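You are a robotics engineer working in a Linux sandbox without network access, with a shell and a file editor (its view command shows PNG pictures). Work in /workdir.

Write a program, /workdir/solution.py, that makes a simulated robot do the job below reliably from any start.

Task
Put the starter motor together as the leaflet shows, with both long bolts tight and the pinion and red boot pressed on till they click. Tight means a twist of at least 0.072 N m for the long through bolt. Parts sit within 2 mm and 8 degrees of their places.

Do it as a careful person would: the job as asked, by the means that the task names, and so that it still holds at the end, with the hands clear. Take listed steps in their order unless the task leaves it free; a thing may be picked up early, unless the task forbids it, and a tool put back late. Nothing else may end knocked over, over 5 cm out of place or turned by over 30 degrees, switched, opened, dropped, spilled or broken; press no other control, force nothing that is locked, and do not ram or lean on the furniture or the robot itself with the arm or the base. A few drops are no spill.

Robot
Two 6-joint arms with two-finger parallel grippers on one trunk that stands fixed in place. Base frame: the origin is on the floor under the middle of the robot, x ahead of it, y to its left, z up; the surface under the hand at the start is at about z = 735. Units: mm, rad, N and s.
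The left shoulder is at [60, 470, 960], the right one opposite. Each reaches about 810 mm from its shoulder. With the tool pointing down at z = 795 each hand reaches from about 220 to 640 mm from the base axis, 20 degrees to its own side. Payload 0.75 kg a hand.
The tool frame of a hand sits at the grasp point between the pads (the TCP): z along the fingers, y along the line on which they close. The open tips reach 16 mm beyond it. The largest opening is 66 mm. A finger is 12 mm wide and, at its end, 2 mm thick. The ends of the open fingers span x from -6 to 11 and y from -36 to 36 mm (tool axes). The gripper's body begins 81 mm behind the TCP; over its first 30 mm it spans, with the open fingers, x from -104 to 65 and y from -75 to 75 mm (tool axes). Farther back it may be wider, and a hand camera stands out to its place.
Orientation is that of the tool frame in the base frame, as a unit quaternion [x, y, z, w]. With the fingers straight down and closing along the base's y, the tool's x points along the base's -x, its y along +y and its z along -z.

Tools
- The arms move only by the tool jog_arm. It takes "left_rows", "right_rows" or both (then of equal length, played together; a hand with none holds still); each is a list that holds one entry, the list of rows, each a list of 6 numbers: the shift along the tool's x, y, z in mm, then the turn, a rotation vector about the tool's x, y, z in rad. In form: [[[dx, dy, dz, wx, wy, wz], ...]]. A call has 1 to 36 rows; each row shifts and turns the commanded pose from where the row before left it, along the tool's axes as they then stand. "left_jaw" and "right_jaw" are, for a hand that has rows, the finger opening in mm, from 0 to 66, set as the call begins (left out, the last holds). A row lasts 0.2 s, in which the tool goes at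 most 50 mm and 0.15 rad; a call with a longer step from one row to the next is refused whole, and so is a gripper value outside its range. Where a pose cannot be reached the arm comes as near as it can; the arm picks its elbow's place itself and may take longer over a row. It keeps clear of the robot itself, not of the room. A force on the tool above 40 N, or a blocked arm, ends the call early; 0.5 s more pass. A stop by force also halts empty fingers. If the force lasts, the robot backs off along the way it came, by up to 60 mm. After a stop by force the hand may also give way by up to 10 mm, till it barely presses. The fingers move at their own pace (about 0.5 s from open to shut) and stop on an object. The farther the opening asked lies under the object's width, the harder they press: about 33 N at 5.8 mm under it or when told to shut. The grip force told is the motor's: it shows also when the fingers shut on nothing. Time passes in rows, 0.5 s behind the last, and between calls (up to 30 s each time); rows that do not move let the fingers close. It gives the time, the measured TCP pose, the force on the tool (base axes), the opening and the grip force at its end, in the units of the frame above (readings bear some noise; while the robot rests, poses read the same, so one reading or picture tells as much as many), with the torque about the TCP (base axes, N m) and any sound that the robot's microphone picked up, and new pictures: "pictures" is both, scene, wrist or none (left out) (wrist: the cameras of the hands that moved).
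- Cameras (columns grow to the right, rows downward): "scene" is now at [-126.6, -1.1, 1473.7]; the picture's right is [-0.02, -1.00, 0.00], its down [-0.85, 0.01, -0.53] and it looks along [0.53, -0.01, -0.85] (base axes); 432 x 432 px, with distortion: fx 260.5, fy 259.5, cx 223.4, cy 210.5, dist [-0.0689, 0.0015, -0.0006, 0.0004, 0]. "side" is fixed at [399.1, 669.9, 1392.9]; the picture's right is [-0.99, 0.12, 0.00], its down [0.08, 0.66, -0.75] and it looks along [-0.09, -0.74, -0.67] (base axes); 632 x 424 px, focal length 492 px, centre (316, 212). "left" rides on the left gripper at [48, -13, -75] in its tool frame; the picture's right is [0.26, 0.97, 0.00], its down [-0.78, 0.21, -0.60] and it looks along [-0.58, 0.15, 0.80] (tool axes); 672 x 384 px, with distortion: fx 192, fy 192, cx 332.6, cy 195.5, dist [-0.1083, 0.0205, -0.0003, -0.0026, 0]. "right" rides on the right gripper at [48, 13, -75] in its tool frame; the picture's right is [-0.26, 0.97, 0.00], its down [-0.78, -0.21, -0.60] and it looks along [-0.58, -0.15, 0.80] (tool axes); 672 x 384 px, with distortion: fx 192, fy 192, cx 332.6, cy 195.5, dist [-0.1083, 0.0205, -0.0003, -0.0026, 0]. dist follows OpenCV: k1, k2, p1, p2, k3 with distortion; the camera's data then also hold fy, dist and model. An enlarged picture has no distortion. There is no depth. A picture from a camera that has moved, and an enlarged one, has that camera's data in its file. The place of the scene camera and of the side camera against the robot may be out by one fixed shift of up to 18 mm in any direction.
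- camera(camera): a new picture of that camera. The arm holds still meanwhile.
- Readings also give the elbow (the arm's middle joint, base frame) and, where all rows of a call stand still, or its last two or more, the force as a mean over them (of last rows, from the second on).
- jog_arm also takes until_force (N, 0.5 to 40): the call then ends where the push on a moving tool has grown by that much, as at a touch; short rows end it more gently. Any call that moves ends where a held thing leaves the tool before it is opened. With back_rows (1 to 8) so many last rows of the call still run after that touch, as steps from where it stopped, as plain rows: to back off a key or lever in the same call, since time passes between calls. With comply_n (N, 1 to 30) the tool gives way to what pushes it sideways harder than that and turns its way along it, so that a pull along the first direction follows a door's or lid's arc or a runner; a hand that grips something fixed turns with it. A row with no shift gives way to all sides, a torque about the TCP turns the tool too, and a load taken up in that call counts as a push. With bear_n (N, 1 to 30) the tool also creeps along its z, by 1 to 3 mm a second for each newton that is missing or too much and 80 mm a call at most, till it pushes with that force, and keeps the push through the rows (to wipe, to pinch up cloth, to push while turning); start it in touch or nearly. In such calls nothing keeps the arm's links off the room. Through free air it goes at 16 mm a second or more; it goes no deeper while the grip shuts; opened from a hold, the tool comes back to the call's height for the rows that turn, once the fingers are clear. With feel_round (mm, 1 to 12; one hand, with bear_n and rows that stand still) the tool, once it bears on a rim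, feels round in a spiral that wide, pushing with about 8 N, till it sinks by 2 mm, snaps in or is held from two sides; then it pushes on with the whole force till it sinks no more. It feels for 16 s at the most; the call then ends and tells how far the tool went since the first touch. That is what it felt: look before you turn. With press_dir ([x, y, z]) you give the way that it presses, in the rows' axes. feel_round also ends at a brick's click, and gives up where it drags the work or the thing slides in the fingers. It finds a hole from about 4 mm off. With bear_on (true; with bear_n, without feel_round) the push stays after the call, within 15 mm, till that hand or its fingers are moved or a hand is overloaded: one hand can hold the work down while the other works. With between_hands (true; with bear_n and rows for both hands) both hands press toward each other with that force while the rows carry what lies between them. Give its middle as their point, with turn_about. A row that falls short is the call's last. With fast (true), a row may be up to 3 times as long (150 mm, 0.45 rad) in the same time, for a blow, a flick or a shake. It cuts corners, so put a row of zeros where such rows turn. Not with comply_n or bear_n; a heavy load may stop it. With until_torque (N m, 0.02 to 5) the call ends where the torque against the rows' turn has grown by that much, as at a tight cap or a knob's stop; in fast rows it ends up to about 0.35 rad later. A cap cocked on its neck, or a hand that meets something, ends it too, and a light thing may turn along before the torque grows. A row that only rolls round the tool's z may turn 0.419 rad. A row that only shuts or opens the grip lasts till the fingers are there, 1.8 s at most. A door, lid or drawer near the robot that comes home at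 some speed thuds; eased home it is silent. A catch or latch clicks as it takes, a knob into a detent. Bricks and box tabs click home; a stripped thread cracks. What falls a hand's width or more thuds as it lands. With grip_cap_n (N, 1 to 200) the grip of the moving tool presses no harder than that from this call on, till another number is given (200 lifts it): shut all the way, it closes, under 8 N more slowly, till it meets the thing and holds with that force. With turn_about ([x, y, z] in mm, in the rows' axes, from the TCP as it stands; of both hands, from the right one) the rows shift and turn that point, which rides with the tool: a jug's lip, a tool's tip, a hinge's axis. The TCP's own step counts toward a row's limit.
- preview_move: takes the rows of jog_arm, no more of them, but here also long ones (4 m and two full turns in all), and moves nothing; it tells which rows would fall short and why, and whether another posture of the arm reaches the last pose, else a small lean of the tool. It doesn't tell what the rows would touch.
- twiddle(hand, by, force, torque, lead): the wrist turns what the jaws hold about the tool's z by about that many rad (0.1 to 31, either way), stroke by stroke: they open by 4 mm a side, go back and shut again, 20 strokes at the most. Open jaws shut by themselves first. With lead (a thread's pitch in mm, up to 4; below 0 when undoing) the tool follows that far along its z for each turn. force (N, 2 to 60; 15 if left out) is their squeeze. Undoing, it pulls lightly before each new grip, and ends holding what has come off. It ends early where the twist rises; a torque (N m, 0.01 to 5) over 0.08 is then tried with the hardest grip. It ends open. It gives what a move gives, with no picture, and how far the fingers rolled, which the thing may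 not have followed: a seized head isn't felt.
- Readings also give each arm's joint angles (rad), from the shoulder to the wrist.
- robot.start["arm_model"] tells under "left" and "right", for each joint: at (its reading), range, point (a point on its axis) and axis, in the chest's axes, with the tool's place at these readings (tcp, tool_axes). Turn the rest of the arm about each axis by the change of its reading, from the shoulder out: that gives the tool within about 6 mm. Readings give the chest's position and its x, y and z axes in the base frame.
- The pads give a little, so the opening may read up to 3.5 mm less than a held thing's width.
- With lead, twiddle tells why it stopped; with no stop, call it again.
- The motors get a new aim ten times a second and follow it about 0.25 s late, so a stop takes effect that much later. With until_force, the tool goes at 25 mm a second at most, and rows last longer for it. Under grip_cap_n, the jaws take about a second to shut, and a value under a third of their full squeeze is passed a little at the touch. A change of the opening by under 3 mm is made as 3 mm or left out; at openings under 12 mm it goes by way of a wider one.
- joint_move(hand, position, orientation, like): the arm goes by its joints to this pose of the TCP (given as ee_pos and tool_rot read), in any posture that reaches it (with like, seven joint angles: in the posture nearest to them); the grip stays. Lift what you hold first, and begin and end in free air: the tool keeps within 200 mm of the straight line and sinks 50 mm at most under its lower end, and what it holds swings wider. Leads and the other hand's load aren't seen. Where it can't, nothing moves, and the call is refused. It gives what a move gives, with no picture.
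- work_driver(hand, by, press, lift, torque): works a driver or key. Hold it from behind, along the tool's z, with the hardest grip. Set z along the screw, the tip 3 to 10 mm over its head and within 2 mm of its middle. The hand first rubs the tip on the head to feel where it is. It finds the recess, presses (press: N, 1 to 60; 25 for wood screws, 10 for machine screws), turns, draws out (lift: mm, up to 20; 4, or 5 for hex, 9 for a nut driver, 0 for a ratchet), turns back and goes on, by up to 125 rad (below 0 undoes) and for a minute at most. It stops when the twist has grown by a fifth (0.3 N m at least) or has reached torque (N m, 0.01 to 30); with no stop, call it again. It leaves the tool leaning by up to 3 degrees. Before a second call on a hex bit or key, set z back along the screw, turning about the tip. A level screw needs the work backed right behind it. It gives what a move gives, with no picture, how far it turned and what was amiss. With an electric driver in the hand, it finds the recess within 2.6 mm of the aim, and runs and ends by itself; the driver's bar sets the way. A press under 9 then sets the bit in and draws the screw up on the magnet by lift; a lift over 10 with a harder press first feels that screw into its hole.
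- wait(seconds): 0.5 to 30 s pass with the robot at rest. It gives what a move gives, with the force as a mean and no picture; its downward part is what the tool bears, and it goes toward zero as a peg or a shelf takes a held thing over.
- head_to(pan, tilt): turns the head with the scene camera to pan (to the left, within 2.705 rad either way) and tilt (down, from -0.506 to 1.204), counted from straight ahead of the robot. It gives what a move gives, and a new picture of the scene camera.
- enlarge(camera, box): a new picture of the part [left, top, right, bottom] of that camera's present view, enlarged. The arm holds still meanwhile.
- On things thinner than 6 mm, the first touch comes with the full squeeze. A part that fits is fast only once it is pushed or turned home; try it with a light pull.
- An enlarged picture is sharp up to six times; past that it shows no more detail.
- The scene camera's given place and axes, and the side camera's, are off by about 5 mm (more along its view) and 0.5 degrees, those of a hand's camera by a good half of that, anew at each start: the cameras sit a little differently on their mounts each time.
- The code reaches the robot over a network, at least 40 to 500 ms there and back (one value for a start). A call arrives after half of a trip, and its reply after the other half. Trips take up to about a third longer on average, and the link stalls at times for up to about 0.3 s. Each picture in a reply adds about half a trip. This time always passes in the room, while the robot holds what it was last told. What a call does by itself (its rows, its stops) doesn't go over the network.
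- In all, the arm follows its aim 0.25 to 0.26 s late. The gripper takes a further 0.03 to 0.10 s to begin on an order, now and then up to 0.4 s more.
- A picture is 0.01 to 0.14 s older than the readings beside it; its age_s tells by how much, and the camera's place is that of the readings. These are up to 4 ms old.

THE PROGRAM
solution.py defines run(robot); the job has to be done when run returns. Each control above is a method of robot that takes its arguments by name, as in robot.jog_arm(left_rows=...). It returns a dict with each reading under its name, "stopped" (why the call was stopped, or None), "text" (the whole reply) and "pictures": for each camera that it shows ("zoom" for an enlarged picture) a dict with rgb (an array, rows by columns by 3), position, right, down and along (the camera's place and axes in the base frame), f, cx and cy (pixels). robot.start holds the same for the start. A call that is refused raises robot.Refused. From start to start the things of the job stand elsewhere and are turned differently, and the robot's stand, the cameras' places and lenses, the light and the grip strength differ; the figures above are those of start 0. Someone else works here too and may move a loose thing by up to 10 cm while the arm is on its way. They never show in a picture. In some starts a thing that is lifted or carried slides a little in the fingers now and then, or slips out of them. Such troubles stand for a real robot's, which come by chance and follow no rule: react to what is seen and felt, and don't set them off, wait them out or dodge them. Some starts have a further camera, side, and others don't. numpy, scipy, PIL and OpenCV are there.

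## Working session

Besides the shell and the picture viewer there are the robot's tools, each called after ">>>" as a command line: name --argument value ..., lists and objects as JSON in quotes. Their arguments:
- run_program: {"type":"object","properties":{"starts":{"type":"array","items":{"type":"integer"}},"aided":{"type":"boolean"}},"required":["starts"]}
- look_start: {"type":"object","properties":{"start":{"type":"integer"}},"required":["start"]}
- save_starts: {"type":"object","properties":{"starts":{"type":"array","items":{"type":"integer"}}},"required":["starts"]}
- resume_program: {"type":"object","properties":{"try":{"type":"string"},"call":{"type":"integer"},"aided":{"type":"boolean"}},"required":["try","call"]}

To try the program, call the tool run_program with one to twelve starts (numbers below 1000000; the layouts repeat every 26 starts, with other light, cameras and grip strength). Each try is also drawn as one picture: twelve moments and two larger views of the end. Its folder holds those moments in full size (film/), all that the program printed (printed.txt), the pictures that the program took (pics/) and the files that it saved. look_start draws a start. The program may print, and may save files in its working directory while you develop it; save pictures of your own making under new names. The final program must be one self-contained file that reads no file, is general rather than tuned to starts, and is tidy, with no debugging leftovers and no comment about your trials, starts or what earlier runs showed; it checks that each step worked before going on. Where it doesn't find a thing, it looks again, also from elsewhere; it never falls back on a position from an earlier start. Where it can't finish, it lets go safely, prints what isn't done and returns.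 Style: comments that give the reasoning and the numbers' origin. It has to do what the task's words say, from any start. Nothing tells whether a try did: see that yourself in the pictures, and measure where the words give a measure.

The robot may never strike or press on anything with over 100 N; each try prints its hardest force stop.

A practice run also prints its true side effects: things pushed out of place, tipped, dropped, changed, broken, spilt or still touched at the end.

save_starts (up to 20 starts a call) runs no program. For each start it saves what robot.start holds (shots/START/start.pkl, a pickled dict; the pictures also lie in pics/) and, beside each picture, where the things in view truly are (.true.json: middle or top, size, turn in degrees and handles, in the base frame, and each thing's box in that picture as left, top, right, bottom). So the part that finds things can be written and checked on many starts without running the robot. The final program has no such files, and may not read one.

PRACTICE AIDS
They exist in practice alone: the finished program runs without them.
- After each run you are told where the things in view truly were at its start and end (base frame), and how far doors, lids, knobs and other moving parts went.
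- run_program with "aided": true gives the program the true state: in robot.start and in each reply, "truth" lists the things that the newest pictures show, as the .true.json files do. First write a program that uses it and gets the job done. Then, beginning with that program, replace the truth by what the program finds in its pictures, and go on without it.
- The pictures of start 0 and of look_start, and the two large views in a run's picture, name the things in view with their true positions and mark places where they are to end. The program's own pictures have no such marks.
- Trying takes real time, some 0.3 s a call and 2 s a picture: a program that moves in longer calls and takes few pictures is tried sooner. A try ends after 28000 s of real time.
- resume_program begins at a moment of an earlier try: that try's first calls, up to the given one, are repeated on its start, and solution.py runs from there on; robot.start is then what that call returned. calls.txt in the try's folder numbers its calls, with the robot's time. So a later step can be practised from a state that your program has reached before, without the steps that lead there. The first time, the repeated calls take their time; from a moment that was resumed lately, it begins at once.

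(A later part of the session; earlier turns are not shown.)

```bash
cd /workdir; cat src/e_arm.py src/g_room.py
```

```text
# ---------------------------------------------------------------------------
# One arm: its kinematics, their errors, and moves that allow for joint friction
# ---------------------------------------------------------------------------

MOVING_JOINTS = [0, 1, 3, 4, 5, 6]  # the model's third joint is rigid
WAIST, SHOULDER, ELBOW, FOREARM, PITCH, ROLL = range(6)
UPPER_ARM, LOWER_ARM, HAND_LENGTH = 306.0, 300.0, 200.0  # from the arm model
STRETCH = 597.0  # shoulder to wrist: the elbow is then still bent by 20 degrees
LEAST_RISE = 10 * DEG  # of the upper arm: the shoulder's range ends at 8.7 degrees
# How far the true arm may differ from the read one: offset, sag and play of the six joints (rad;
# the makers speak of 2 to 6 degrees), a shift of the whole arm (mm), and the hand's seat (mm, rad).
ERROR_SPREAD = np.r_[0.02, 0.015, 0.015, 0.04, 0.03, 0.06, [0.01] * 6, [0.004] * 6, [15] * 3, [1] * 3, [0.005] * 3]
STIFFNESS = np.array([143, 220, 340, 62, 148, 8]) * 1e3  # of the joints, N mm per rad; from pressing on the bench


class Trouble(Exception):
    """A step did not go as it should."""


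class Lost(Trouble):
    """The motor is not where it was last seen."""


class Missing(Trouble):
    """A part is nowhere on the bench."""


class Stopped(Trouble):
    """The robot ended a move early."""


class Arm:
    """Joint angles q are always as the motors read them. The true hand lies
    where `true_pose` puts it, once `errors` has been calibrated."""

    def __init__(self, robot, side):
        self.robot, self.side = robot, side
        model = robot.start["arm_model"][side]
        chest = pose(robot.start["chest position"], np.array(robot.start["chest axes"]).T)
        self.rest = np.array(model["at"])[MOVING_JOINTS]
        self.limits = np.array(model["range"])[MOVING_JOINTS]
        self.points = apply(chest, np.array(model["point"])[MOVING_JOINTS])
        self.axes = unit(np.array(model["axis"])[MOVING_JOINTS] @ chest[:3, :3].T)
        self.home = chest @ pose(model["tcp"], Rotation.from_matrix(np.array(model["tool_axes"]).T).as_matrix())
        self.errors = np.zeros(len(ERROR_SPREAD))
        self.drift = np.zeros(6)  # what `dead_band` has learned of this arm
        self.hold, self.clicks = None, 0
        self.take(robot.start)
        self.aim, self.aim_known = self.read, False
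        self.lens = robot.start["pictures"][side]
        self.mount = self.told_mount = inv(self.read) @ camera_pose(self.lens)

    # -- kinematics

    def forward(self, q, jacobian=False):
        R, t, axes, points = np.eye(3), np.zeros(3), [], []
        for axis, point, turn in zip(self.axes, self.points, q - self.rest):
            axes.append(R @ axis)
            points.append(R @ point + t)
            step = rot(axis * turn)
            t, R = t + R @ (point - step @ point), R @ step
        T = pose(t, R) @ self.home
        if not jacobian:
            return T
        axes, arms = np.array(axes).T, (T[:3, 3] - np.array(points)).T
        return T, np.vstack([axes[[1, 2, 0]] * arms[[2, 0, 1]] - axes[[2, 0, 1]] * arms[[1, 2, 0]], axes])

    def inverse(self, T, q):
        """The angles near q at which the model gives T; None if it is out of reach."""
        scale = np.array([1, 1, 1, HAND_LENGTH, HAND_LENGTH, HAND_LENGTH])
        q = np.array(q, float)
        for _ in range(40):
            now, J = self.forward(q, True)
            miss, J = gap(now, T) * scale, J * scale[:, None]
            if np.abs(miss).max() < 0.01:
                return q
            step = np.linalg.solve(J.T @ J + np.eye(6), J.T @ miss)
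            q += step * min(1, 0.3 / np.abs(step).max())
        return None

    def offsets(self, q, errors):
        """True minus read joint angles: a fixed part, and sag and play under the hand's weight."""
        T, J = self.forward(q, True)
        x, y = -0.5 * HAND_LENGTH * T[:2, 2]
        lever = J[2] + J[3] * y - J[4] * x
        return errors[:6] + errors[6:12] * lever / 400 + errors[12:18] * np.tanh(lever / 15)

    def true_pose(self, q, errors=None):
        e = self.errors if errors is None else errors
        return pose(e[18:21]) @ self.forward(q + self.offsets(q, e)) @ pose(e[21:24], rot(e[24:27]))

    def solve(self, T, near=None):
        """The read angles that bring the true hand to T: next to `near`, or else with the elbow up."""
        e = self.errors
        T = pose(-e[18:21]) @ T @ inv(pose(e[21:24], rot(e[24:27])))
        if near is None:
            was, new = (wrist_of(P) - self.points[SHOULDER] for P in (self.home, T))
            swing = wrap(math.atan2(new[1], new[0]) - math.atan2(was[1], was[0]))
            near = np.array([self.rest[WAIST] + swing * self.axes[WAIST, 2], 0.6, 1.4, 0, 1.0, 0])
            near[ROLL] = heading(inv(self.forward(near)) @ T) * (self.axes[ROLL] @ self.home[:3, 2])
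        true = self.inverse(T, near + self.offsets(near, e))
        q = None if true is None else true - self.offsets(true - self.offsets(near, e), e)
        if q is None or (q < self.limits[:, 0]).any() or (q > self.limits[:, 1]).any():
            raise Trouble(f"the {self.side} arm cannot reach")
        return q

    @property
    def shoulder(self):
        return self.points[SHOULDER] + self.errors[18:21]

    def strain(self, T):
        """For an array of tool poses: about 0 if easy, more near the arm's limits, inf beyond them."""
        fingers_way, reach = T[..., :3, 2], wrist_of(T) - self.shoulder
        d = np.linalg.norm(reach, axis=-1)
        rise, slope = (np.arcsin(reach[..., 2] / d) + way * np.arccos(np.clip((d * d + a * a - b * b) / (2 * d * a), -1, 1))
                       for way, a, b in ((1, UPPER_ARM, LOWER_ARM), (-1, LOWER_ARM, UPPER_ARM)))
        forearm = unit(reach * [1, 1, 0]) * np.cos(slope)[..., None] + Z * np.sin(slope)[..., None]
        hinge = unit(np.cross(forearm, fingers_way))
        pitch, roll, twist = (np.arccos(np.clip((a * b).sum(-1), -1, 1)) for a, b in (
            (forearm, fingers_way), (hinge, T[..., :3, 1]), (hinge, unit(np.cross(Z, reach)))))
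        # The straighter the elbow, the less exactly the hand comes to rest.
        cost = (np.maximum(d - 520, 0) / 25) ** 2 + (np.maximum(np.abs(pitch - 1.1) - 0.5, 0) / 0.15) ** 2
        # The wrist locks up when straight, and the hand meets the forearm when bent far.
        able = (d < STRETCH) & (d > 260) & (rise > LEAST_RISE) & (pitch > 0.3) & (pitch < 1.8) & (roll < 2.75) & (twist < 1.5)
        return np.where(able, cost + (roll / 2) ** 4 + twist ** 2, np.inf)

    def within_reach(self, T):
        """T, drawn toward the shoulder as far as it has to be."""
        reach = wrist_of(T) - self.shoulder
        excess = np.linalg.norm(reach[:2]) - math.sqrt(max(STRETCH ** 2 - reach[2] ** 2, 0))
        return pose(-unit(reach * [1, 1, 0]) * max(excess, 0)) @ T

    # -- readings and pictures

    def take(self, reply):
        def get(name):
            return np.array(reply[f"{self.side}_{name}"], float)

        self.reply = reply
        self.clicks += any(sound in str(reply.get("heard")) for sound in ("snap", "click"))
        self.read = pose(get("ee_pos"), Rotation.from_quat(get("tool_rot")).as_matrix())
        # Angles and orientation are good to 0.7 mrad, the position to 0.05 mm: weigh them so.
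        angles = get("joint angles")[MOVING_JOINTS]
        T, J = self.forward(angles, True)
        weight = np.repeat([7e-4 / 0.05, 1], 3) ** 2
        self.q = angles + np.linalg.solve(J.T * weight @ J + np.eye(6), J.T * weight @ gap(T, self.read))
        self.force, self.width, self.squeeze = get("contact_force"), float(get("grip_width")), float(get("grip_force"))
        return reply

    @property
    def tool(self):
        return self.true_pose(self.q)

    @property
    def rolled(self):
        """How far the wrist is rolled about the tool's z."""
        return self.q[ROLL] * np.sign(self.axes[ROLL] @ self.home[:3, 2])

    def view_of(self, picture):
        q = self.inverse(camera_pose(picture) @ inv(self.told_mount), self.q)
        self.q = self.q if q is None else q
        view = View(picture, self.tool @ self.mount)
        view.q, view.tool, view.near = self.q, self.tool, [(fingers(self.width), self.tool)]
        return view

    def look(self, points):
        """A picture, enlarged to just hold these points."""
        frame = zoom_frame(View(self.lens, self.tool @ self.mount), points)
        return self.view_of(self.robot.enlarge(camera=self.side, box=frame)["pictures"]["zoom"])

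    # -- moves

    def play(self, commands, jaw=None, **options):
        """Command these joint angles, one row each."""
        if jaw is not None:
            options[f"{self.side}_jaw"] = float(np.clip(jaw, 0, 66))
        rows = []
        for q in commands:
            start = self.aim
            whole = gap(start, self.forward(q))
            parts = max(1, math.ceil(np.linalg.norm(whole[:3]) / 49), math.ceil(np.linalg.norm(whole[3:]) / 0.148))
            for k in range(parts):
                step = inv(self.aim) @ nudge(start, whole * (k + 1) / parts)
                # The robot reads rows to 0.1 mm and 0.1 mrad; its aim is the sum of what it read.
                shift, turn = step[:3, 3].round(1), rotvec(step[:3, :3]).round(4)
                self.aim = self.aim @ pose(shift, rot(turn))
                rows.append([*shift.tolist(), *turn.tolist()])
        self.send(rows, **options)

    def send(self, rows, **options):
        for first in range(0, len(rows), 36):
            try:
                self.take(self.robot.jog_arm(**{f"{self.side}_rows": [rows[first:first + 36]]}, **options))
            except self.robot.Refused as refusal:
                self.lose_aim()
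                raise Trouble(f"a move was refused: {refusal}")
            if self.reply["stopped"] or "out of reach" in self.reply["text"]:
                self.lose_aim()
                raise Stopped(f"the {self.side} arm stopped: {self.reply['stopped'] or 'out of reach'}")

    def lose_aim(self):
        """The robot has set the aim itself, to about where the hand is."""
        self.aim, self.aim_known = self.read, False

    def find_aim(self):
        """Only joint_move sets the aim outright: send it to where the hand already is."""
        if not self.aim_known:
            aim = self.forward(self.q + self.dead_band(self.q)[0])
            place, turn = aim[:3, 3].round(1), Rotation.from_matrix(aim[:3, :3]).as_quat().round(4)
            try:
                self.take(self.robot.joint_move(hand=self.side, position=place.tolist(), orientation=turn.tolist()))
            except self.robot.Refused:
                return
            self.aim, self.aim_known = pose(place, Rotation.from_quat(turn).as_matrix()), True

    def dead_band(self, q):
        """A joint stays put while its command lies within `friction` of its angle plus `sag`.
        The figures (mrad) come from moving each joint to and fro at several reaches."""
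        T, J = self.forward(q, True)
        reach = np.linalg.norm((T[:3, 3] - 150 * T[:3, 2] - self.points[SHOULDER])[:2])
        sag = np.array([0, 2.9 - 0.059 * reach, -4.7, 0, -1.3, 0]) + [0, 0, 0, 0.03, 0.035, 0] * J[2]
        friction = np.array([2.3, 7 + 0.0272 * reach, 6, 2.1, 4, 2.4])
        return sag / 1000 + self.drift, friction / 1000

    def follow(self, angles, free=True, **options):
        """Take the joints through these angles, each command leading its joint by the
        friction. The last row takes the lead off again, or the joints would creep on."""
        self.find_aim()
        start, last, way, commands = self.q, self.q, np.zeros(6), []
        for q in angles:
            moves = np.abs(q - last) > 6e-4
            way, last = np.where(moves, np.sign(q - last), way), np.where(moves, q, last)
            sag, friction = self.dead_band(q)
            commands.append(q + sag + way * friction)
        self.play(commands + commands[-1:] * 2 + [angles[-1] + sag], **options)
        if free:
            slid = np.abs(self.q - start) > 0.012
            self.drift = np.clip(self.drift + 0.15 * slid * np.clip(angles[-1] - self.q, -0.005, 0.005), -0.01, 0.01)

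    def line(self, T, start=None, pace=12.0):
        """Joint angles along the straight way to T."""
        q = self.q if start is None else start
        begin = self.true_pose(q)
        whole, angles = gap(begin, T), []
        for share in eased(max(np.linalg.norm(whole[:3]) / pace, np.linalg.norm(whole[3:]) / 0.08)):
            q = self.solve(nudge(begin, whole * share), q)
            angles.append(q)
        return angles

    def sweep(self, start, end):
        """Joint angles along the even turn of all joints from start to end."""
        way = np.linalg.norm(self.forward(end)[:3, 3] - self.forward(start)[:3, 3])
        return [start + (end - start) * share for share in eased(max(way / 32, np.abs(end - start).max() / 0.1))]

    def go(self, T, pace=12.0, **options):
        self.follow(self.line(T, pace=pace), **options)

    def bear(self, push, rows=3):
        """Press straight down from where the hand is. Each joint's command is set off by what
        the push will bend it, so the hand stays put; friction takes up some 7 N of the push."""
        self.find_aim()
        lever = self.forward(self.q, True)[1][2]
        self.play([self.q + self.dead_band(self.q)[0] - lever * push / STIFFNESS] * rows)

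    def roll(self, angle, pace=0.41, **options):
        """Turn the hand about its own axis, all else at rest."""
        count = max(math.ceil(abs(angle) / pace), 1)
        step = round(angle / count, 4)
        self.aim = self.aim @ spin(step * count)
        self.send([[0, 0, 0, 0, 0, step]] * count, **options)

    def set_jaw(self, opening, rows=3, **options):
        self.send([[0] * 6] * rows, **{f"{self.side}_jaw": opening}, **options)

    def settle(self, T, point, across, along, tries):
        """Bring a point of the hand to where it lies for the tool pose T. Each call lands
        about 0.45 mm off at random, so it may take a few; the demands ease off as they go."""
        steady = np.zeros(3)
        for count, ease in enumerate(np.linspace(1, 1.6, tries)):
            miss = apply(T, point) - apply(self.tool, point)
            turned = np.abs(gap(self.tool, T)[3:]).max()
            if math.hypot(*miss[:2]) < across * ease and abs(miss[2]) < along * ease and turned < DEG * ease:
                return
            # What stays of the miss from call to call is made up for.
            steady = np.clip(steady + 0.25 * miss * (count > 0), -1.2, 1.2)
            self.go(pose(steady) @ T)


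def wrist_of(T):
    return T[..., :3, 3] - HAND_LENGTH * T[..., :3, 2]


def eased(steps):
    """Shares of a way of so many full steps, starting and ending gently."""
    if steps < 0.6:
        return np.ones(1)
    n = math.ceil(steps) + 2
    speed = np.minimum(np.minimum(np.arange(n) + 1, n - np.arange(n) - 0.4), 2.5)
    return np.cumsum(speed) / speed.sum()


def zoom_frame(view, points):
    """The box in the camera's whole field that holds the points, in the field's own shape."""
    pixels = view.project(points)
    size = np.array([view.width, view.height])
    low, high = np.clip(pixels.min(0), 0, size), np.clip(pixels.max(0), 0, size)
    half = size * np.clip(((high - low) / size).max(), 1 / 6, 1) / 2
    middle = np.clip((low + high) / 2, half, size - half)
    return [int(round(v)) for v in (*(middle - half), *(middle + half))]


CUBE_DIRECTIONS = unit([d for d in itertools.product((-1, 0, 1), repeat=3) if any(d)])


def ball(centre, radius):
    """Points that stand for a ball, to frame a picture with."""
    return np.asarray(centre) + radius * CUBE_DIRECTIONS


# ---------------------------------------------------------------------------
# What lies where, and ways for a hand that keep clear of it
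# ---------------------------------------------------------------------------

BENCH_Z = 735.0  # the height given for the work surface; the arms are calibrated to it
BOARD_Z = BENCH_Z + BOARD_THICKNESS
PLATFORM = box(-400, 205, -700, 700, 700, 812, False)  # the robot's own base plate
FAR = 30.0  # clearances beyond this are not told apart
MOST_TILT = 58 * DEG  # of a hand that grips something; beyond it the hand's body meets the bench


class Part:
    def __init__(self, kind):
        self.kind = kind
        self.T = None  # its pose, as last seen
        self.in_motor = None  # its pose in the bracket's frame, once it is fitted
        self.mishaps = []  # (arm, tool axes) of the grasps that did not hold

    @property
    def body(self):
        return self.kind.solids, self.T

    @property
    def centre(self):
        return apply(self.T, self.kind.middle)


class Room:
    def __init__(self):
        self.bracket = Part(BRACKET)
        self.parts = [self.bracket]
        self.board = None
        self.walls = [PLATFORM]
        self.fixture_cloud = surface(FIXTURES, 3.5)
        self.clutter = np.zeros((0, 3))

    def cloud(self, without=()):
        """Points on everything that stands on the bench."""
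        clouds = [apply(p.T, p.kind.cloud) for p in self.parts if p.T is not None and p not in without]
        if self.board is not None:
            clouds.append(apply(self.board, self.fixture_cloud))
        return np.vstack([self.clutter] + clouds)

    def bodies(self, without=(), near=None):
        """What can hide something near this point."""
        return [(FIXTURES, self.board)] + [p.body for p in self.parts if p.T is not None and p not in without
                                           and np.linalg.norm((p.centre - near)[:2]) < 90]

    def floor(self, points):
        """The height of board or bench under each point."""
        local = apply(inv(self.board), points) * [1, 1, 0] - Z
        return np.where(BOARD.distance(local.reshape(-1, 3)) < 0, BOARD_Z, BENCH_Z)

    def on_rest(self, kind, T):
        foot = apply(inv(self.board), T[:3, 3])
        return T[2, 2] > 0.95 and any(np.abs(foot - rest).max() < 7 and abs(foot[2] - rest[2]) < 3.5
                                      for rest in RESTS.get(kind, ()))

    def lay(self, kind, R, view, pixel):
        """The pose, turned as R, of a thing that rests with its middle on this line of sight."""
        T = pose(view.at_height(pixel, BOARD_Z + kind.size / 2)[0]) @ R @ pose(-kind.middle)
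        for _ in range(3):
            points = apply(T, kind.outline)
            middle = apply(T, kind.middle)
            T = pose(view.at_height(pixel, middle[2] - (points[:, 2] - self.floor(points)).min())[0] - middle) @ T
        return T

    def lies(self, kind, view, pixel):
        """All the ways in which a kind can rest on this line of sight."""
        turns = rest_poses(kind)
        x, y, _ = apply(inv(self.board), view.at_height(pixel, BOARD_Z + kind.size / 2)[0])
        # On the board's edge it may have tipped outward, onto the bench.
        for beyond, outward in ((abs(x) - BOARD_SIZE[0], X * np.sign(x)), (abs(y) - BOARD_SIZE[1], Y * np.sign(y))):
            if abs(beyond) < kind.radius + 8:
                hinge = np.cross(Z, self.board[:3, :3] @ outward)
                turns += [pose(axes=rot(hinge * tilt * DEG)) @ R for tilt in (18, 38) for R in standing_poses(kind)]
        return [self.lay(kind, R, view, pixel) for R in turns]

    def headroom(self, points):
        """The least distance of the points from bench, board and walls."""
        least = min(points[:, 2].min() - BENCH_Z, *(wall.distance(points).min() for wall in self.walls))
        if self.board is not None:
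            least = min(least, BOARD.distance(apply(inv(self.board), points)).min())
        return least

    def clearance(self, T, hulls, cloud):
        """The least distance of these solids, carried by the tool at T, from the room and the cloud."""
        least = min(FAR, self.headroom(apply(T, np.vstack([hull.corners for hull in hulls]))))
        local = apply(inv(T), cloud[np.abs(cloud[:, :2] - T[:2, 3]).max(1) < 220])
        for hull in hulls:
            close = local[local[:, 2] < hull.corners[:, 2].max() + least]
            close = close[((close > hull.corners.min(0) - least) & (close < hull.corners.max(0) + least)).all(1)]
            if len(close):
                least = min(least, hull.distance(close).min())
        return least

    def travel(self, arm, T, margin=14.0, jaw=None):
        """Go to T by the lowest way that keeps the margin: up, across and down."""
        # Only the hand's shape is checked, so the forearm has to stay above it.
        if angle_between(T[:3, 2], -Z) > MOST_TILT + 10 * DEG:
            raise Trouble(f"the {arm.side} hand would have to lie too flat")
        hulls = fingers(max(arm.width, jaw or 0)) + PALM + ([arm.hold.hull] if arm.hold else [])
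        cloud = self.cloud()
        if jaw and jaw > arm.width + 2 and self.clearance(arm.tool, fingers(jaw), cloud) < 4:
            self.lift_clear(arm, jaw)
        start = arm.tool
        ends = [self.clearance(P, hulls, cloud) for P in (start, T)]

        def clear(angles, least):
            return all(self.clearance(arm.true_pose(q), hulls, cloud) >= least for q in angles)

        for rise in (0, 15, 30, 50, 75, 100, 130, 170, 220):
            level = min(start[2, 3], T[2, 3]) + rise
            high = [arm.within_reach(up(level - P[2, 3]) @ P) if level > P[2, 3] + 1 else P for P in (start, T)]
            rising = [] if high[0] is start else arm.line(high[0], pace=22)
            across = arm.sweep(rising[-1] if rising else arm.q, arm.solve(high[1]))
            between = [(a + b) / 2 for a, b in zip(across, across[1:])]
            if clear(across + between, min(margin, *(end + rise / 2 - 1 for end in ends))):
                sinking = [] if high[1] is T else arm.line(T, across[-1], pace=22)
                if clear(rising, min(ends[0], margin) - 2) and clear(sinking, min(ends[1], margin) - 2):
                    return arm.follow(rising + across + sinking, jaw=jaw)
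        raise Trouble(f"no clear way for the {arm.side} arm")

    def lift_clear(self, arm, jaw=0):
        """Straight up, till the fingers and what they hold are free of everything, also when opened to `jaw`."""
        hulls, cloud = fingers(max(arm.width, jaw)) + ([arm.hold.hull] if arm.hold else []), self.cloud()
        rise = next((h for h in range(18, 120, 6) if self.clearance(up(h) @ arm.tool, hulls, cloud) > 7), 120)
        arm.go(arm.within_reach(up(rise) @ arm.tool))

    def viewpoints(self, arm, point, distance, yaws, tilts, roll=0.0, margin=20.0):
        """Tool poses that point the fingers at a place from this far off, the easiest first."""
        away = point - arm.shoulder
        poses = np.array([pose(point, hand_axes(math.atan2(away[1], away[0]) + yaw * DEG, tilt * DEG, roll * DEG))
                          @ pose((-12, 0, -TIP - distance)) for yaw in yaws for tilt in tilts])
        cost = arm.strain(poses) + [(yaw - yaws[0]) ** 2 / 900 + (tilt - tilts[0]) ** 2 / 100
                                    for yaw in yaws for tilt in tilts]
        cloud = self.cloud()
        for i in np.argsort(cost):
            if np.isfinite(cost[i]) and self.clearance(poses[i], fingers(66) + PALM, cloud) >= margin:
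                yield cost[i], poses[i]

    def park(self, arm):
        """Off to its own side, out of the other arm's way and the head camera's sight."""
        place = arm.points[SHOULDER] + [260, 40 * np.sign(arm.shoulder[1]), 0]
        if np.linalg.norm(arm.tool[:3, 3] - place) > 40:
            self.travel(arm, pose(place, hand_axes(-0.3 * np.sign(arm.shoulder[1]), 0)), margin=25, jaw=None if arm.hold else 66)
```

```bash
cd /workdir; cat src/i_find.py src/j_plan.py; cat dev/br.py dev/bt.py dev/rd.py
```

```text
# ---------------------------------------------------------------------------
# Finding things: colour proposes places, the models' edges decide
# ---------------------------------------------------------------------------

# The stretch of bench that the arms can work on (x, y), and the pixels per mm of its map.
MAP_NEAR, MAP_FAR, MAP_SIDE, MAP_SCALE = 200.0, 720.0, 500.0, 1.5


def overview(robot, camera, whole):
    """Enlargements of all that a camera shows of the bench, joined into one view that looks
    straight down from the camera's place. whole: the camera's full view, with its true pose."""
    grid = np.stack(np.meshgrid(np.arange(MAP_NEAR + 30, MAP_FAR, 10), np.arange(-450, 451, 10), BOARD_Z), -1)
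    grid = grid[whole.shows(grid, 2) & (np.linalg.norm(grid - whole.eye, axis=-1) < 2 * (whole.eye[2] - BOARD_Z))]
    pixels, field = whole.project(grid), np.array([whole.width, whole.height])
    size = np.ceil(field / np.clip(MAP_SCALE / whole.scale(grid.mean(0)), 1, 6))
    low, high = pixels.min(0), np.maximum(pixels.max(0) - size, pixels.min(0))
    steps = [np.linspace(a, b, math.ceil((b - a) / (0.92 * s)) + 1) for a, b, s in zip(low, high, size)]
    tiles = []
    for corner in itertools.product(*steps):
        corner = np.minimum(corner, field - size).round()
        if ((pixels > corner) & (pixels < corner + size)).all(1).any():
            frame = [int(v) for v in (*corner, *(corner + size))]
            tiles.append(View(robot.enlarge(camera=camera, box=frame)["pictures"]["zoom"], whole.T))
    return join(tiles)


def join(tiles):
    eye = tiles[0].eye
    size = round(2 * MAP_SIDE * MAP_SCALE), round((MAP_FAR - MAP_NEAR) * MAP_SCALE)
    view = View({"rgb": np.zeros((size[1], size[0], 3), np.uint8), "f": MAP_SCALE * (eye[2] - BOARD_Z),
                 "cx": (MAP_SIDE - eye[1]) * MAP_SCALE, "cy": (MAP_FAR - eye[0]) * MAP_SCALE}, pose(eye, np.c_[-Y, -X, -Z]))
    total, weights = np.zeros(view.rgb.shape, np.float32), np.zeros(view.rgb.shape[:2], np.float32)
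    for tile in tiles:
        H = tile.matrix @ tile.T[:3, :3].T @ view.T[:3, :3] @ np.linalg.inv(view.matrix)
        # Each tile fades toward its border, so that its own exposure leaves no edge.
        fade = np.outer(*(np.minimum(np.arange(n), np.arange(n)[::-1]) for n in tile.rgb.shape[:2])).astype(np.float32)
        rgb, fade = (cv2.warpPerspective(image, H, size, flags=cv2.INTER_LINEAR | cv2.WARP_INVERSE_MAP)
                     for image in (tile.rgb, fade))
        total, weights = total + rgb * fade[..., None], weights + fade
    view.rgb, view.covered = (total / (weights[..., None] + 1e-6)).astype(np.uint8), weights > 0
    return view


def tints(rgb):
    """Colours in the form that the paints are given in."""
    log = np.log(cv2.GaussianBlur(rgb.astype(np.float32), (0, 0), 0.8) + 8)
    return np.dstack([log[..., 0] - log[..., 1], log[..., 1] - log[..., 2], log.mean(2)])


class Survey:
    """A joined view, read in colour."""

    def __init__(self, view):
        self.view = view
        self.tints = tints(view.rgb)
        # The board is the one large thing of a warm, pale colour; it sets the white balance.
        warm = (np.abs(self.tints[..., 0] - 0.17) < 0.15) & (np.abs(self.tints[..., 1] - 0.28) < 0.17) & view.covered
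        self.tints -= np.median(self.tints[largest_patch(warm, 12)], axis=0)
        self.wood = largest_patch(self.likeness([WOOD]) > 0.3, 12)
        white = self.likeness([PAPER]) > 0.2
        self.paper = white & largest_patch(grown(white, 3), 10) & ~grown(self.wood, 3)
        self.strange = (self.likeness([WOOD, BENCH]) < 0.02) & view.covered & ~self.paper
        self.taken = ~view.covered

    def likeness(self, paints):
        return np.max([np.exp(-0.5 * (((self.tints - np.float32(p[:3])) / np.float32([p[3], p[3], p[4]])) ** 2).sum(2))
                       for p in paints], axis=0)

    def places(self, mask, z):
        """Where the lines of sight through these pixels reach the height z."""
        return self.view.at_height(np.argwhere(mask)[:, ::-1], z)

    def take(self, body, margin):
        self.taken |= grown(self.view.mask(body), margin * MAP_SCALE)

    def board(self, known=None):
        """The board's pose, from its outline and its fixtures."""
        T = known
        if T is None:
            corners = cv2.boxPoints(cv2.minAreaRect(self.places(self.wood, BOARD_Z)[:, :2].astype(np.float32)))
            # The robot's base may hide the near side: go by the far one.
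            left, right = sorted(sorted(corners, key=lambda c: c[0])[2:], key=lambda c: -c[1])
            T = pose([*(left + right) / 2, BOARD_Z]) @ spin(math.atan2(*((right - left) * [1, -1]))) @ pose(-145 * X)
        solids = [BOARD] + FIXTURES
        T, _ = slide_to_edges(solids, T, self.view, 15)
        return fit_edges(solids, T, [self.view], [20, 20, 15, 0.004, 0.004, 0.05], [([PLATFORM], np.eye(4))], 12)

    def leaflet(self):
        """The pose of the leaflet's foot: the straight line at which white begins most sharply."""
        points = self.places(self.paper, BENCH_Z)[::3]
        best = 0.25 * 420 * 4 * MAP_SCALE ** 2 / 3, None  # at least a quarter of its width has to show
        for yaw in np.arange(-40, 40, 0.5) * DEG if len(points) else ():
            depth, across, _ = (points @ rot(Z * yaw)).T
            step = np.convolve(np.bincount(depth.clip(0).astype(int)), [1] * 4 + [-1] * 4)[3:]
            if step.max() > best[0]:
                foot = across[np.abs(depth - step.argmax()) < 12]
                best = step.max(), spin(yaw) @ pose([step.argmax(), np.percentile(foot, [2, 98]).mean(), BENCH_Z])
        return best[1]

    def peaks(self, kind, room):
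        """The pixels round which there is the most of this kind's first colour, on nothing too bulky to be it."""
        bulky = opened(self.strange & ~self.taken, (1.2 * kind.radius + 4) * MAP_SCALE)
        likeness = self.likeness(kind.paints[:1]) * ~self.taken * ~grown(bulky, 3)
        likeness = cv2.resize(likeness, None, fx=1 / 3, fy=1 / 3, interpolation=cv2.INTER_AREA)
        sigma = 0.75 * kind.radius * MAP_SCALE / 3
        blobs = cv2.GaussianBlur(likeness, (0, 0), sigma) - cv2.GaussianBlur(likeness, (0, 0), 2 * sigma)
        found = np.argwhere((blobs == cv2.dilate(blobs, np.ones((7, 7)))) & (blobs > 0.01))
        pixels = found[np.argsort(-blobs[tuple(found.T)]), ::-1] * 3 + 1
        # The leaflet shows the same parts.
        points = self.view.at_height(pixels, BOARD_Z + 0.6 * kind.height)
        return pixels[np.min([wall.distance(points) for wall in room.walls], axis=0) > 0][:8]

    def candidates(self, kind, room):
        """Poses at which this kind may lie, with their scores, the best first."""
        view, fixtures, spread = self.view, [(FIXTURES, room.board)], [8, 8, 0.5, 0.1, 0.1, 0.2]
        likeness, found = self.likeness(kind.paints) * ~self.taken, []

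        def rate(T, share, favour):
            inside = view.mask((kind.solids, T), fixtures)
            if (inside & ~self.taken).sum() > 0.3 * inside.sum():
                rim = grown(inside, 6) & ~grown(inside, 3)
                plain = 1 - 0.7 * (self.strange & ~self.taken)[rim].mean()
                found.append((favour * (share - CHANCE) * plain * math.sqrt(likeness[inside].mean()), share, T))

        # One view can't tell a thing on its rest from one lying flat behind it: the rest goes first.
        for foot in RESTS.get(kind, ()):
            guesses = [room.board @ pose(foot) @ R for R in standing_poses(kind)]
            rate(*match(kind.solids, guesses, view, 4, spread, fixtures, 1, 4)[:2], 1.3)
        for pixel in self.peaks(kind, room):
            fit = match(kind.solids, room.lies(kind, view, pixel), view, 4 + 0.3 * kind.size, spread, fixtures, 3, 5.5)
            rate(room.lay(kind, pose(axes=fit.T[:3, :3]), view, view.project(apply(fit.T, kind.middle))), fit.share, 1)
        return sorted(found, key=lambda f: -f[0])

    def clutter(self):
        """Points that stand for whatever else lies about. One view gives no height, so each
        thing is taken to be as high as it is wide, anywhere along the line of sight."""
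        strange = self.strange & ~self.taken
        depth = cv2.distanceTransform(strange.astype(np.uint8), cv2.DIST_L2, 3) / MAP_SCALE
        height = 1.7 * cv2.dilate(np.minimum(depth, 25), np.ones((31, 31))) * grown(depth > 4, 4 * MAP_SCALE)
        sparse = np.zeros_like(strange)
        sparse[::8, ::8] = True
        return np.vstack([self.places(sparse & (height > h), BOARD_Z + h) for h in range(0, 45, 6)])


def recognise(kind, T, view, room, others, doubt):
    """How a part lies, from a close view of it: each way that it can rest is tried on a
    reduced picture, and the best few on the sharp one."""
    middle = apply(T, kind.middle)
    coarse = view.reduced(min(1, 20 / (kind.radius * view.scale(middle))))
    if room.on_rest(kind, T):
        guesses, spread = [T @ R for R in standing_poses(kind)], [8, 8, 2, 0.02, 0.02, 0.3]
    else:
        guesses, spread = [T] + room.lies(kind, view, view.project(middle)), [8, 8, 6, 0.1, 0.1, 0.3]
    slid = sorted((slide_to_edges(kind.solids, G, coarse, doubt, others) for G in guesses), key=lambda s: -s[1])
    fits = sorted((fit_edges(kind.solids, G, [coarse], spread, others, 4) for G in shortlist([G for G, _ in slid], 10)),
                  key=lambda f: -f.evidence)
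    free = [fit_edges(kind.solids, G, [view], spread, others, 5.5) for G in shortlist([f.T for f in fits], 5)]
    # One view tells a tilt poorly: a part that fits about as well lying level does lie level.
    level = [fit_edges(kind.solids, levelled(kind, G), [view], [3, 3, 3, 0.006, 0.006, 0.1], others, 8)
             for G in shortlist([f.T for f in sorted(free, key=proof, reverse=True)], 1)]
    best, level = max(free, key=proof), max(level, key=proof)
    return level if proof(level) > 0.87 * proof(best) else best


def stands_out(view, body, others):
    """Whether what lies inside a body's outline differs in colour from what lies round it. Grain
    and shadows can pass for a plain part's edges, but they change the hue by less than 7 %."""
    view = view.reduced(0.5)
    inside, colours = view.mask(body, [*others, *view.near]), tints(view.rgb)
    rim = grown(inside, 10) & ~grown(view.mask(body), 3)
    if not inside.any() or not rim.any():
        return False
    return np.median(np.abs((colours[inside] - np.median(colours[rim], axis=0)) * [1, 1, 0.15]).max(1)) > 0.07


def shortlist(poses, count):
    """The first few of these poses, and of the rest the first that stands, lies or is upside down."""
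    ways = [round(T[2, 2]) for T in poses]
    return [T for i, T in enumerate(poses) if i < count or ways[i] not in ways[:i]]


def proof(fit):
    """Evidence among poses of the right part: the wrong way up, it still shares its outline with the right way."""
    return (fit.share - 1.5 * CHANCE) * fit.length


def levelled(kind, T):
    """T, turned about the part's middle so that its axis is upright or level, whichever is nearer."""
    axes = T[:3, :3]
    if abs(axes[2, 2]) > 0.7 or kind.fold == 2:
        highest = axes[:, np.abs(axes[2]).argmax()]
        turn = align(highest, Z * np.sign(highest[2]))
    else:
        turn = align(axes[:, 2], unit(axes[:, 2] * [1, 1, 0]))
    return pose(apply(T, kind.middle), turn @ axes) @ pose(-kind.middle)


def grown(mask, pixels):
    return cv2.distanceTransform((~mask).astype(np.uint8), cv2.DIST_L2, 5) <= pixels


def opened(mask, pixels):
    """The mask without all that is thinner than twice this."""
    return grown(~grown(~mask, pixels), pixels)


def largest_patch(mask, pixels):
    count, labels, stats, _ = cv2.connectedComponentsWithStats(opened(mask, pixels).astype(np.uint8))
    return labels == 1 + stats[1:, cv2.CC_STAT_AREA].argmax() if count > 1 else np.zeros_like(mask)


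# ---------------------------------------------------------------------------
# Choosing a grasp that suits both where a part lies and where it has to go
# ---------------------------------------------------------------------------

LEANS = 0, 6, 12, 18, 24, 30, 36, 42, 45, 48, 51, 54, 57, 66, 78, 90, 102, 114, 123, 129, 135, 141
RELEASE = 5.0  # by how much the fingers open to let go
EXTRA_MOVE = 12  # what it costs to put a part down and take it again


class Grasp(NamedTuple):
    T: np.ndarray  # the tool in the part's frame
    point: np.ndarray  # between the fingertips, in the part's frame
    width: float
    lean: float  # of the fingers from the part's axis, in degrees
    slack: float = 5.0  # the room that each open finger has

    @property
    def opening(self):
        return min(self.width + 2 * self.slack, 66)

    def holds(self, width):
        """Whether this opening is what the fingers read on the part: the pads give by up to 3.5 mm."""
        return max(self.width - 5, 0.8) < width < self.width + 2

    def cant(self, degrees):
        """Tips the part's far side up, about the place where it is held."""
        return pose(self.point, rot(unit(np.cross(Z, self.point)) * degrees * DEG)) @ pose(-self.point)

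    def makeshifts(self):
        """For a tight corner: less open, and a little shallower or to one side."""
        return [self._replace(T=self.T @ pose(shift), slack=2.5)
                for shift in ((0, 0, 0), (0, 0, -1.5), (-3, 0, -0.5), (3, 0, -0.5))]


class Plan(NamedTuple):
    cost: float
    arm: Arm
    grasp: Grasp
    target: np.ndarray  # the part's pose where it is put down


@functools.lru_cache(maxsize=None)
def grasps(kind, grips=None):
    """The fingers lean only about the line on which they close, so that their faces stay flat on the part."""
    found = []
    for point, width, direction in grips or kind.grips:
        turns = np.arange(0, 360, 15) * DEG if direction in (None, ENDS) else direction + np.array([0, math.pi])
        for lean in (90,) if direction is ENDS else LEANS:
            for side, turn in itertools.product((-1, 1) if lean else (1,), turns):
                axes = hand_axes(0, 0, side * 90 * DEG) if direction is ENDS else hand_axes(0, side * lean * DEG)
                axes = rot(Z * (turn - 90 * DEG)) @ axes
                # A leaning fingertip has one corner low: it goes that much higher, and a little past the middle.
                tip = point + Z * math.sin(2 * min(lean, 90) * DEG) + axes[:, 2] * [1, 1, 0] * min(3.0, 0.12 * width)
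                T = pose(tip, axes) @ pose((-TIP_MIDDLE, 0, -TIP))
                if min(hull.distance(apply(inv(T), kind.cloud)).min() for hull in PALM) > 5:
                    found.append(Grasp(T, np.array(point, float), width, lean))
    return found


def look_alikes(kind, T):
    """The poses that count as T."""
    count = kind.fold if kind.fold in (1, 2) else 24
    return [T @ spin(2 * math.pi * k / count) for k in range(count)]


def nearest_alike(kind, T, wanted):
    """Of the poses that count as T, the one that is turned most nearly as `wanted`."""
    turn = heading(inv(T) @ wanted)
    return T @ spin(turn - wrap(turn, 2 * math.pi / kind.fold) if kind.fold in (1, 2) else turn)


def approach(T):
    """The way nearest to straight up on which a part stays between the fingers of a tool at T."""
    return unit(Z - T[:3, 1] * T[2, 1])


def leeway(room, T, opening, cloud):
    """The room that the hand has on its way down to T, beyond the least it needs: the
    fingertips are placed to about 1 mm, and the palm swings a good deal more."""
    least = FAR
    for height in (0, 14, 35):
        P = pose(approach(T) * height) @ T
        least = min(least, room.clearance(P, fingers(opening), cloud) - 0.8, room.clearance(P, PALM, cloud) - 5)
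        if least < 0:
            break
    return least


class Planner:
    """Plans for one part, while all else stays where it is."""

    def __init__(self, room, arms, part):
        self.room, self.arms, self.part, self.kind = room, arms, part, part.kind
        self.cloud, self.known = room.cloud([part]), {}

    def leeway(self, T, opening):
        key = (T.round(1) + 0).tobytes(), opening
            self.known[key] = leeway(self.room, T, opening, self.cloud)

    def move(self, source, targets, rise=0.0, most_lean=180, cant=0):
        """The easiest way to take the part from source to one of the targets, coming
        down from `rise` above it; None if no one grasp will do."""
        choices = [g for g in grasps(self.kind) if g.lean <= most_lean]
        picks = source @ np.array([g.T for g in choices])
        places = np.array(targets)[:, None] @ np.array([g.cant(cant) @ g.T for g in choices])
        # The more a hand leans, the less of the part its fingers cover.
        tilts = [np.arccos(np.clip(-T[..., 2, 2], -1, 1)) for T in (picks, places)]
        leaning = sum(np.where(tilt < MOST_TILT, (tilt / (28 * DEG)) ** 2, np.inf) for tilt in tilts)
        costs = np.array([arm.strain(picks) + arm.strain(up(30) @ picks) + 1.5 * arm.strain(places)
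                          + 0.5 * arm.strain(up(rise) @ places) + leaning for arm in self.arms])
        # A way of taking hold that has gone wrong is tried again only for want of another.
        for arm, axes in self.part.mishaps:
            costs[self.arms.index(arm)] += 5 * (np.einsum("gij,ij->g", picks[:, :3, :3], axes) > 2.8)
        best = None
        for index in np.argsort(costs, axis=None):
            a, t, g = np.unravel_index(index, costs.shape)
            cost, grasp = costs[a, t, g], choices[g]
            if not np.isfinite(cost) or (best and cost > best.cost):
                break
            if -6 < self.leeway(picks[g], grasp.opening) < 0:
                cost, grasp = cost + 6, max(grasp.makeshifts(), key=lambda m: min(self.leeway(source @ m.T, m.opening), 1))
            spare = [self.leeway(source @ grasp.T, grasp.opening)]
            if spare[0] >= 0:
                spare.append(self.leeway(targets[t] @ grasp.cant(cant) @ grasp.T, min(grasp.width + RELEASE, 66)))
                cost += sum(max(0, 3 - s) / 2 for s in spare)
                if spare[1] >= 0 and (best is None or cost < best.cost):
                    best = Plan(cost, self.arms[a], grasp, targets[t])
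        return best

    def free_spots(self, near):
        """Places on the board, the best first: with room for a leaning hand, in easy reach, and near this place."""
        grid = apply(self.room.board, [(x, y, 0) for x in range(-100, 121, 20) for y in range(-260, 261, 20)])
        cloud = self.cloud[::7]
        space = np.array([(np.linalg.norm((cloud - p)[:, :2], axis=1) - 0.6 * (cloud[:, 2] - BOARD_Z)).min() for p in grid])
        reach = np.min([np.linalg.norm((grid - arm.shoulder)[:, :2], axis=1) for arm in self.arms], axis=0)
        # The motor will grow tall, and hands will work all round it.
        space = np.minimum(space, np.linalg.norm((grid - self.room.bracket.centre)[:, :2], axis=1) - 90)
        space = np.min([space, *(wall.distance(grid) - 30 for wall in self.room.walls)], axis=0)
        cost = np.maximum(50 + self.kind.radius - space, 0) / 8 + np.maximum(reach - 480, 0) / 30 + np.maximum(340 - reach, 0) / 8
        return grid[np.argsort(cost + np.linalg.norm(grid - near, axis=1) / 100)]

    def set_down(self, source, spot, turns):
        kind = self.kind
        return self.move(source, [pose(spot - Z * apply(R, kind.outline - kind.middle)[:, 2].min()) @ R @ pose(-kind.middle)
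                                  for R in turns])

    def detour(self, near, *wish):
        """A first move to a free spot near a place, from which the part can be taken to its
        seat, or failing that be stood up. wish: the arguments of `move` from the targets on."""
        kind, best, spots = self.kind, None, []
        lying = [[R @ spin(k * 90 * DEG) for k in range(4)] for R in rest_poses(kind)[::3] if abs(R[2, 2]) < 0.5]
        # A long thing is not stood on its end.
        standing = [look_alikes(kind, R) for R in standing_poses(kind)[::2] if kind.height < 2.5 * kind.radius]
        for spot in self.free_spots(near):
            if any(np.linalg.norm(spot - other) < 70 for other in spots):
                continue
            spots.append(spot)
            for turns in standing + lying:
                first = self.set_down(self.part.T, spot, turns)
                if not first or (best and first.cost > best.cost):
                    continue
                second, further = self.move(first.target, *wish), 0
                if not second and standing and first.target[2, 2] < 0.5:
                    second, further = self.set_down(first.target, spot, standing[0]), 2 * EXTRA_MOVE
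                if second and (not best or first.cost + second.cost + further < best.cost):
                    best = first._replace(cost=first.cost + second.cost + further)
            if (best and best.cost < 12 * len(spots)) or len(spots) == 6:
                break
        return best
"""br.py RUN [starts]: one line per part (bolt turning left out)"""
exec(open('/workdir/dev/rd.py').read().split("if __name__")[0])
D=loads(int(sys.argv[1])); want=[int(a) for a in sys.argv[2:]]
for s,d in D.items():
    if want and s not in want: continue
    print('== start',s); out=''; seen=set()
    for e in d['log']:
        if e['tag']=='call' and 'heard' in e['reply']: out+=' <%s>'%e['reply']['heard']
        if e['tag']!='note': continue
        w=e['what']
        if w in('plan','detour'): print(out[:420]); out='%d %s%s %s%d/%.0f'%(e['n'],'*' if w=='detour' else '',e['kind'].split()[-1][:4],e['arm'][0],e['lean'],e['cost'])
        elif w in('locate','pregrasp') and e['share']<.45: out+=' %s%.2f'%(w[:3],e['share'])
        elif w=='hold' and (e['share']<.40 or np.abs(e['change'][:3]).max()>3 or np.abs(e['change'][3:]).max()>6*DEG): out+=' H%d%s%.2f'%(e['n'],fmt(e['change']),e['share'])
        elif w=='motor' and e['share']<.38: out+=' M%d:%.2f'%(e['n'],e['share'])
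        elif w=='settled': out+=' |'; k=len(out)
        elif w=='lower': out=out[:k]+'%.0f'%e['h']
        elif w=='inspect' and (e['share']<.42 or abs(e['off'][2])>1): out+=' =>%.1f %.2f'%(e['off'][2],e['share'])
        elif w=='trouble': out+=' {%d %s}'%(e['n'],e['why'].replace('the ','').replace('stopped in row','')[:62])
        elif w=='press': out+=' p%.0f'%e['F'][2]
        elif w=='centre': out+=' centre'
        elif w=='stroke': out+=('w' if not e['twist'] else {None:'.','held':'H','slipped':'S'}[e['ended']])
    print(out[:420])
"""bt.py RUN START: bolt strokes with truth"""
exec(open('/workdir/dev/rd.py').read().split("if __name__")[0])
d=loads(int(sys.argv[1]))[int(sys.argv[2])]; a,b=(map(int,sys.argv[3].split('-')) if len(sys.argv)>3 else (0,1e9))
L=d['log']; nips=[]
def truth_after(i,y):
    for e in L[i:]:
        if e['tag']=='truth':
            T=e['things']; c=[t for t in T if t[0]=='cover']; B=[t for t in T if t[0]=='bolt']
            if c and B:
                c=c[0]; w=rot(Z*(c[2]+90)*DEG)@Y
                br=[t for t in T if t[0]=='bracket']
                if br: w=rot(Z*(br[0][2]+90)*DEG)@Y
                B=[t for t in B if (np.array(t[1])-c[1])@w*y>0]
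                if B: return 'th%3.0f z%.1f cov z%.1f m(%.0f,%.0f,%.0f)'%((c[2]-B[0][2])%360,B[0][1][2],c[1][2],c[1][0],c[1][1],c[2])
    return ''
for i,e in enumerate(L):
    if not a<=e['n']<=b or e['tag']!='note': continue
    if e['what']=='nip': nips.append('%.1f'%e['width'])
    if e['what']=='stroke':
        print(e['n'],'+-'[int(e['y']<0)],'tw%.3f'%e['twist'],(e['ended'] or '-')[:4],'%.2f'%e['turned'],'F%.0f'%e['F'][2],'w',*nips,'>%.1f'%e['width'],truth_after(i,e['y'])); nips=[]
    if e['what']=='trouble': print(e['n'],e['why'],*nips); nips=[]
"""rd.py RUN START [kinds|all] [pics]: print the notes of a try"""
exec(open('/workdir/dev/sc.py').read())
NAMES={k.name:k for k in KINDS.values()}
def view_of(e): return View(unpack(e['pic']),e['cam'])
def fmt(v):
    if isinstance(v,np.ndarray):
        if len(v)==6: return '[%s|%s]'%(' '.join('%.1f'%x for x in v[:3]),' '.join('%.1f'%x for x in v[3:]/DEG))
        return '[%s]'%' '.join('%.1f'%x for x in v)
    return '%.2f'%v if isinstance(v,float) else str(v)
SKIP={'state','tag','what','kind','n','t','pic','cam','tool','w','hand','world','board','held','T','solids','length'}
def line(e): return '%d %.0fs %s %s '%(e['n'],e['t'],e['what'],(e['kind'] or '').split()[-1][:5] if e['kind'] else '')+' '.join('%s'%fmt(v) if k in('change','off','miss','share','h') else '%s=%s'%(k,fmt(v)) for k,v in e.items() if k not in SKIP)
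def picture(e,k=1,crop=None):
    v=view_of(e); hand=(fingers(2*(abs(e['hand'][0,1])-1.65+1.77)),e['tool'])
    if 'T' not in e: im=draw(v,[],k)
    else:
        solids=[Placed(s,T) for n,T in e['solids'] for s in NAMES[n].solids] if 'solids' in e else NAMES[e['kind']].solids
        im=draw(v,[(solids,e['T'])],k,others=[hand],crop=crop)
    return label(im,'%d %s %.2f'%(e['n'],e['what'],e.get('share',0)))
if __name__=='__main__':
    d=loads(int(sys.argv[1]))[int(sys.argv[2])] if 0 else pickle.load(open(glob.glob('/workdir/runs/%03d_start%s/log.pkl'%(int(sys.argv[1]),sys.argv[2]))[0],'rb'))
    a,b=(map(int,sys.argv[3].split('-')) if len(sys.argv)>3 else (0,1e9)); whats=sys.argv[4].split(',') if len(sys.argv)>4 else []
    ims=[]; low=[]
    for e in d['log']:
        if not a<=e['n']<=b: continue
        if e['tag']=='note' and e['what']=='lower': low.append('%.1f(%.1f,%.1f)'%(e['h'],*e['off'])); continue
        if e['tag']=='call' and e['text'] or e['tag']=='note':
            if low: print('   lower',*low); low=[]
        if e['tag']=='call' and e['text'] and e['name']!='joint_move': print(e['n'],e['name'],e['args'],[l[:110] for l in e['text'].split('\n') if not l.startswith(('left','right','clock','chest','head','stops so'))])
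        if e['tag']=='note':
            print(line(e))
            if 'pic' in e and (e['what'] in whats or 'all' in whats): ims.append(picture(e))
    if low: print('   lower',*low)
    if ims: sheet(ims[-12:],2 if len(ims)<5 else 3,scale=1 if len(ims)<5 else .72)
```

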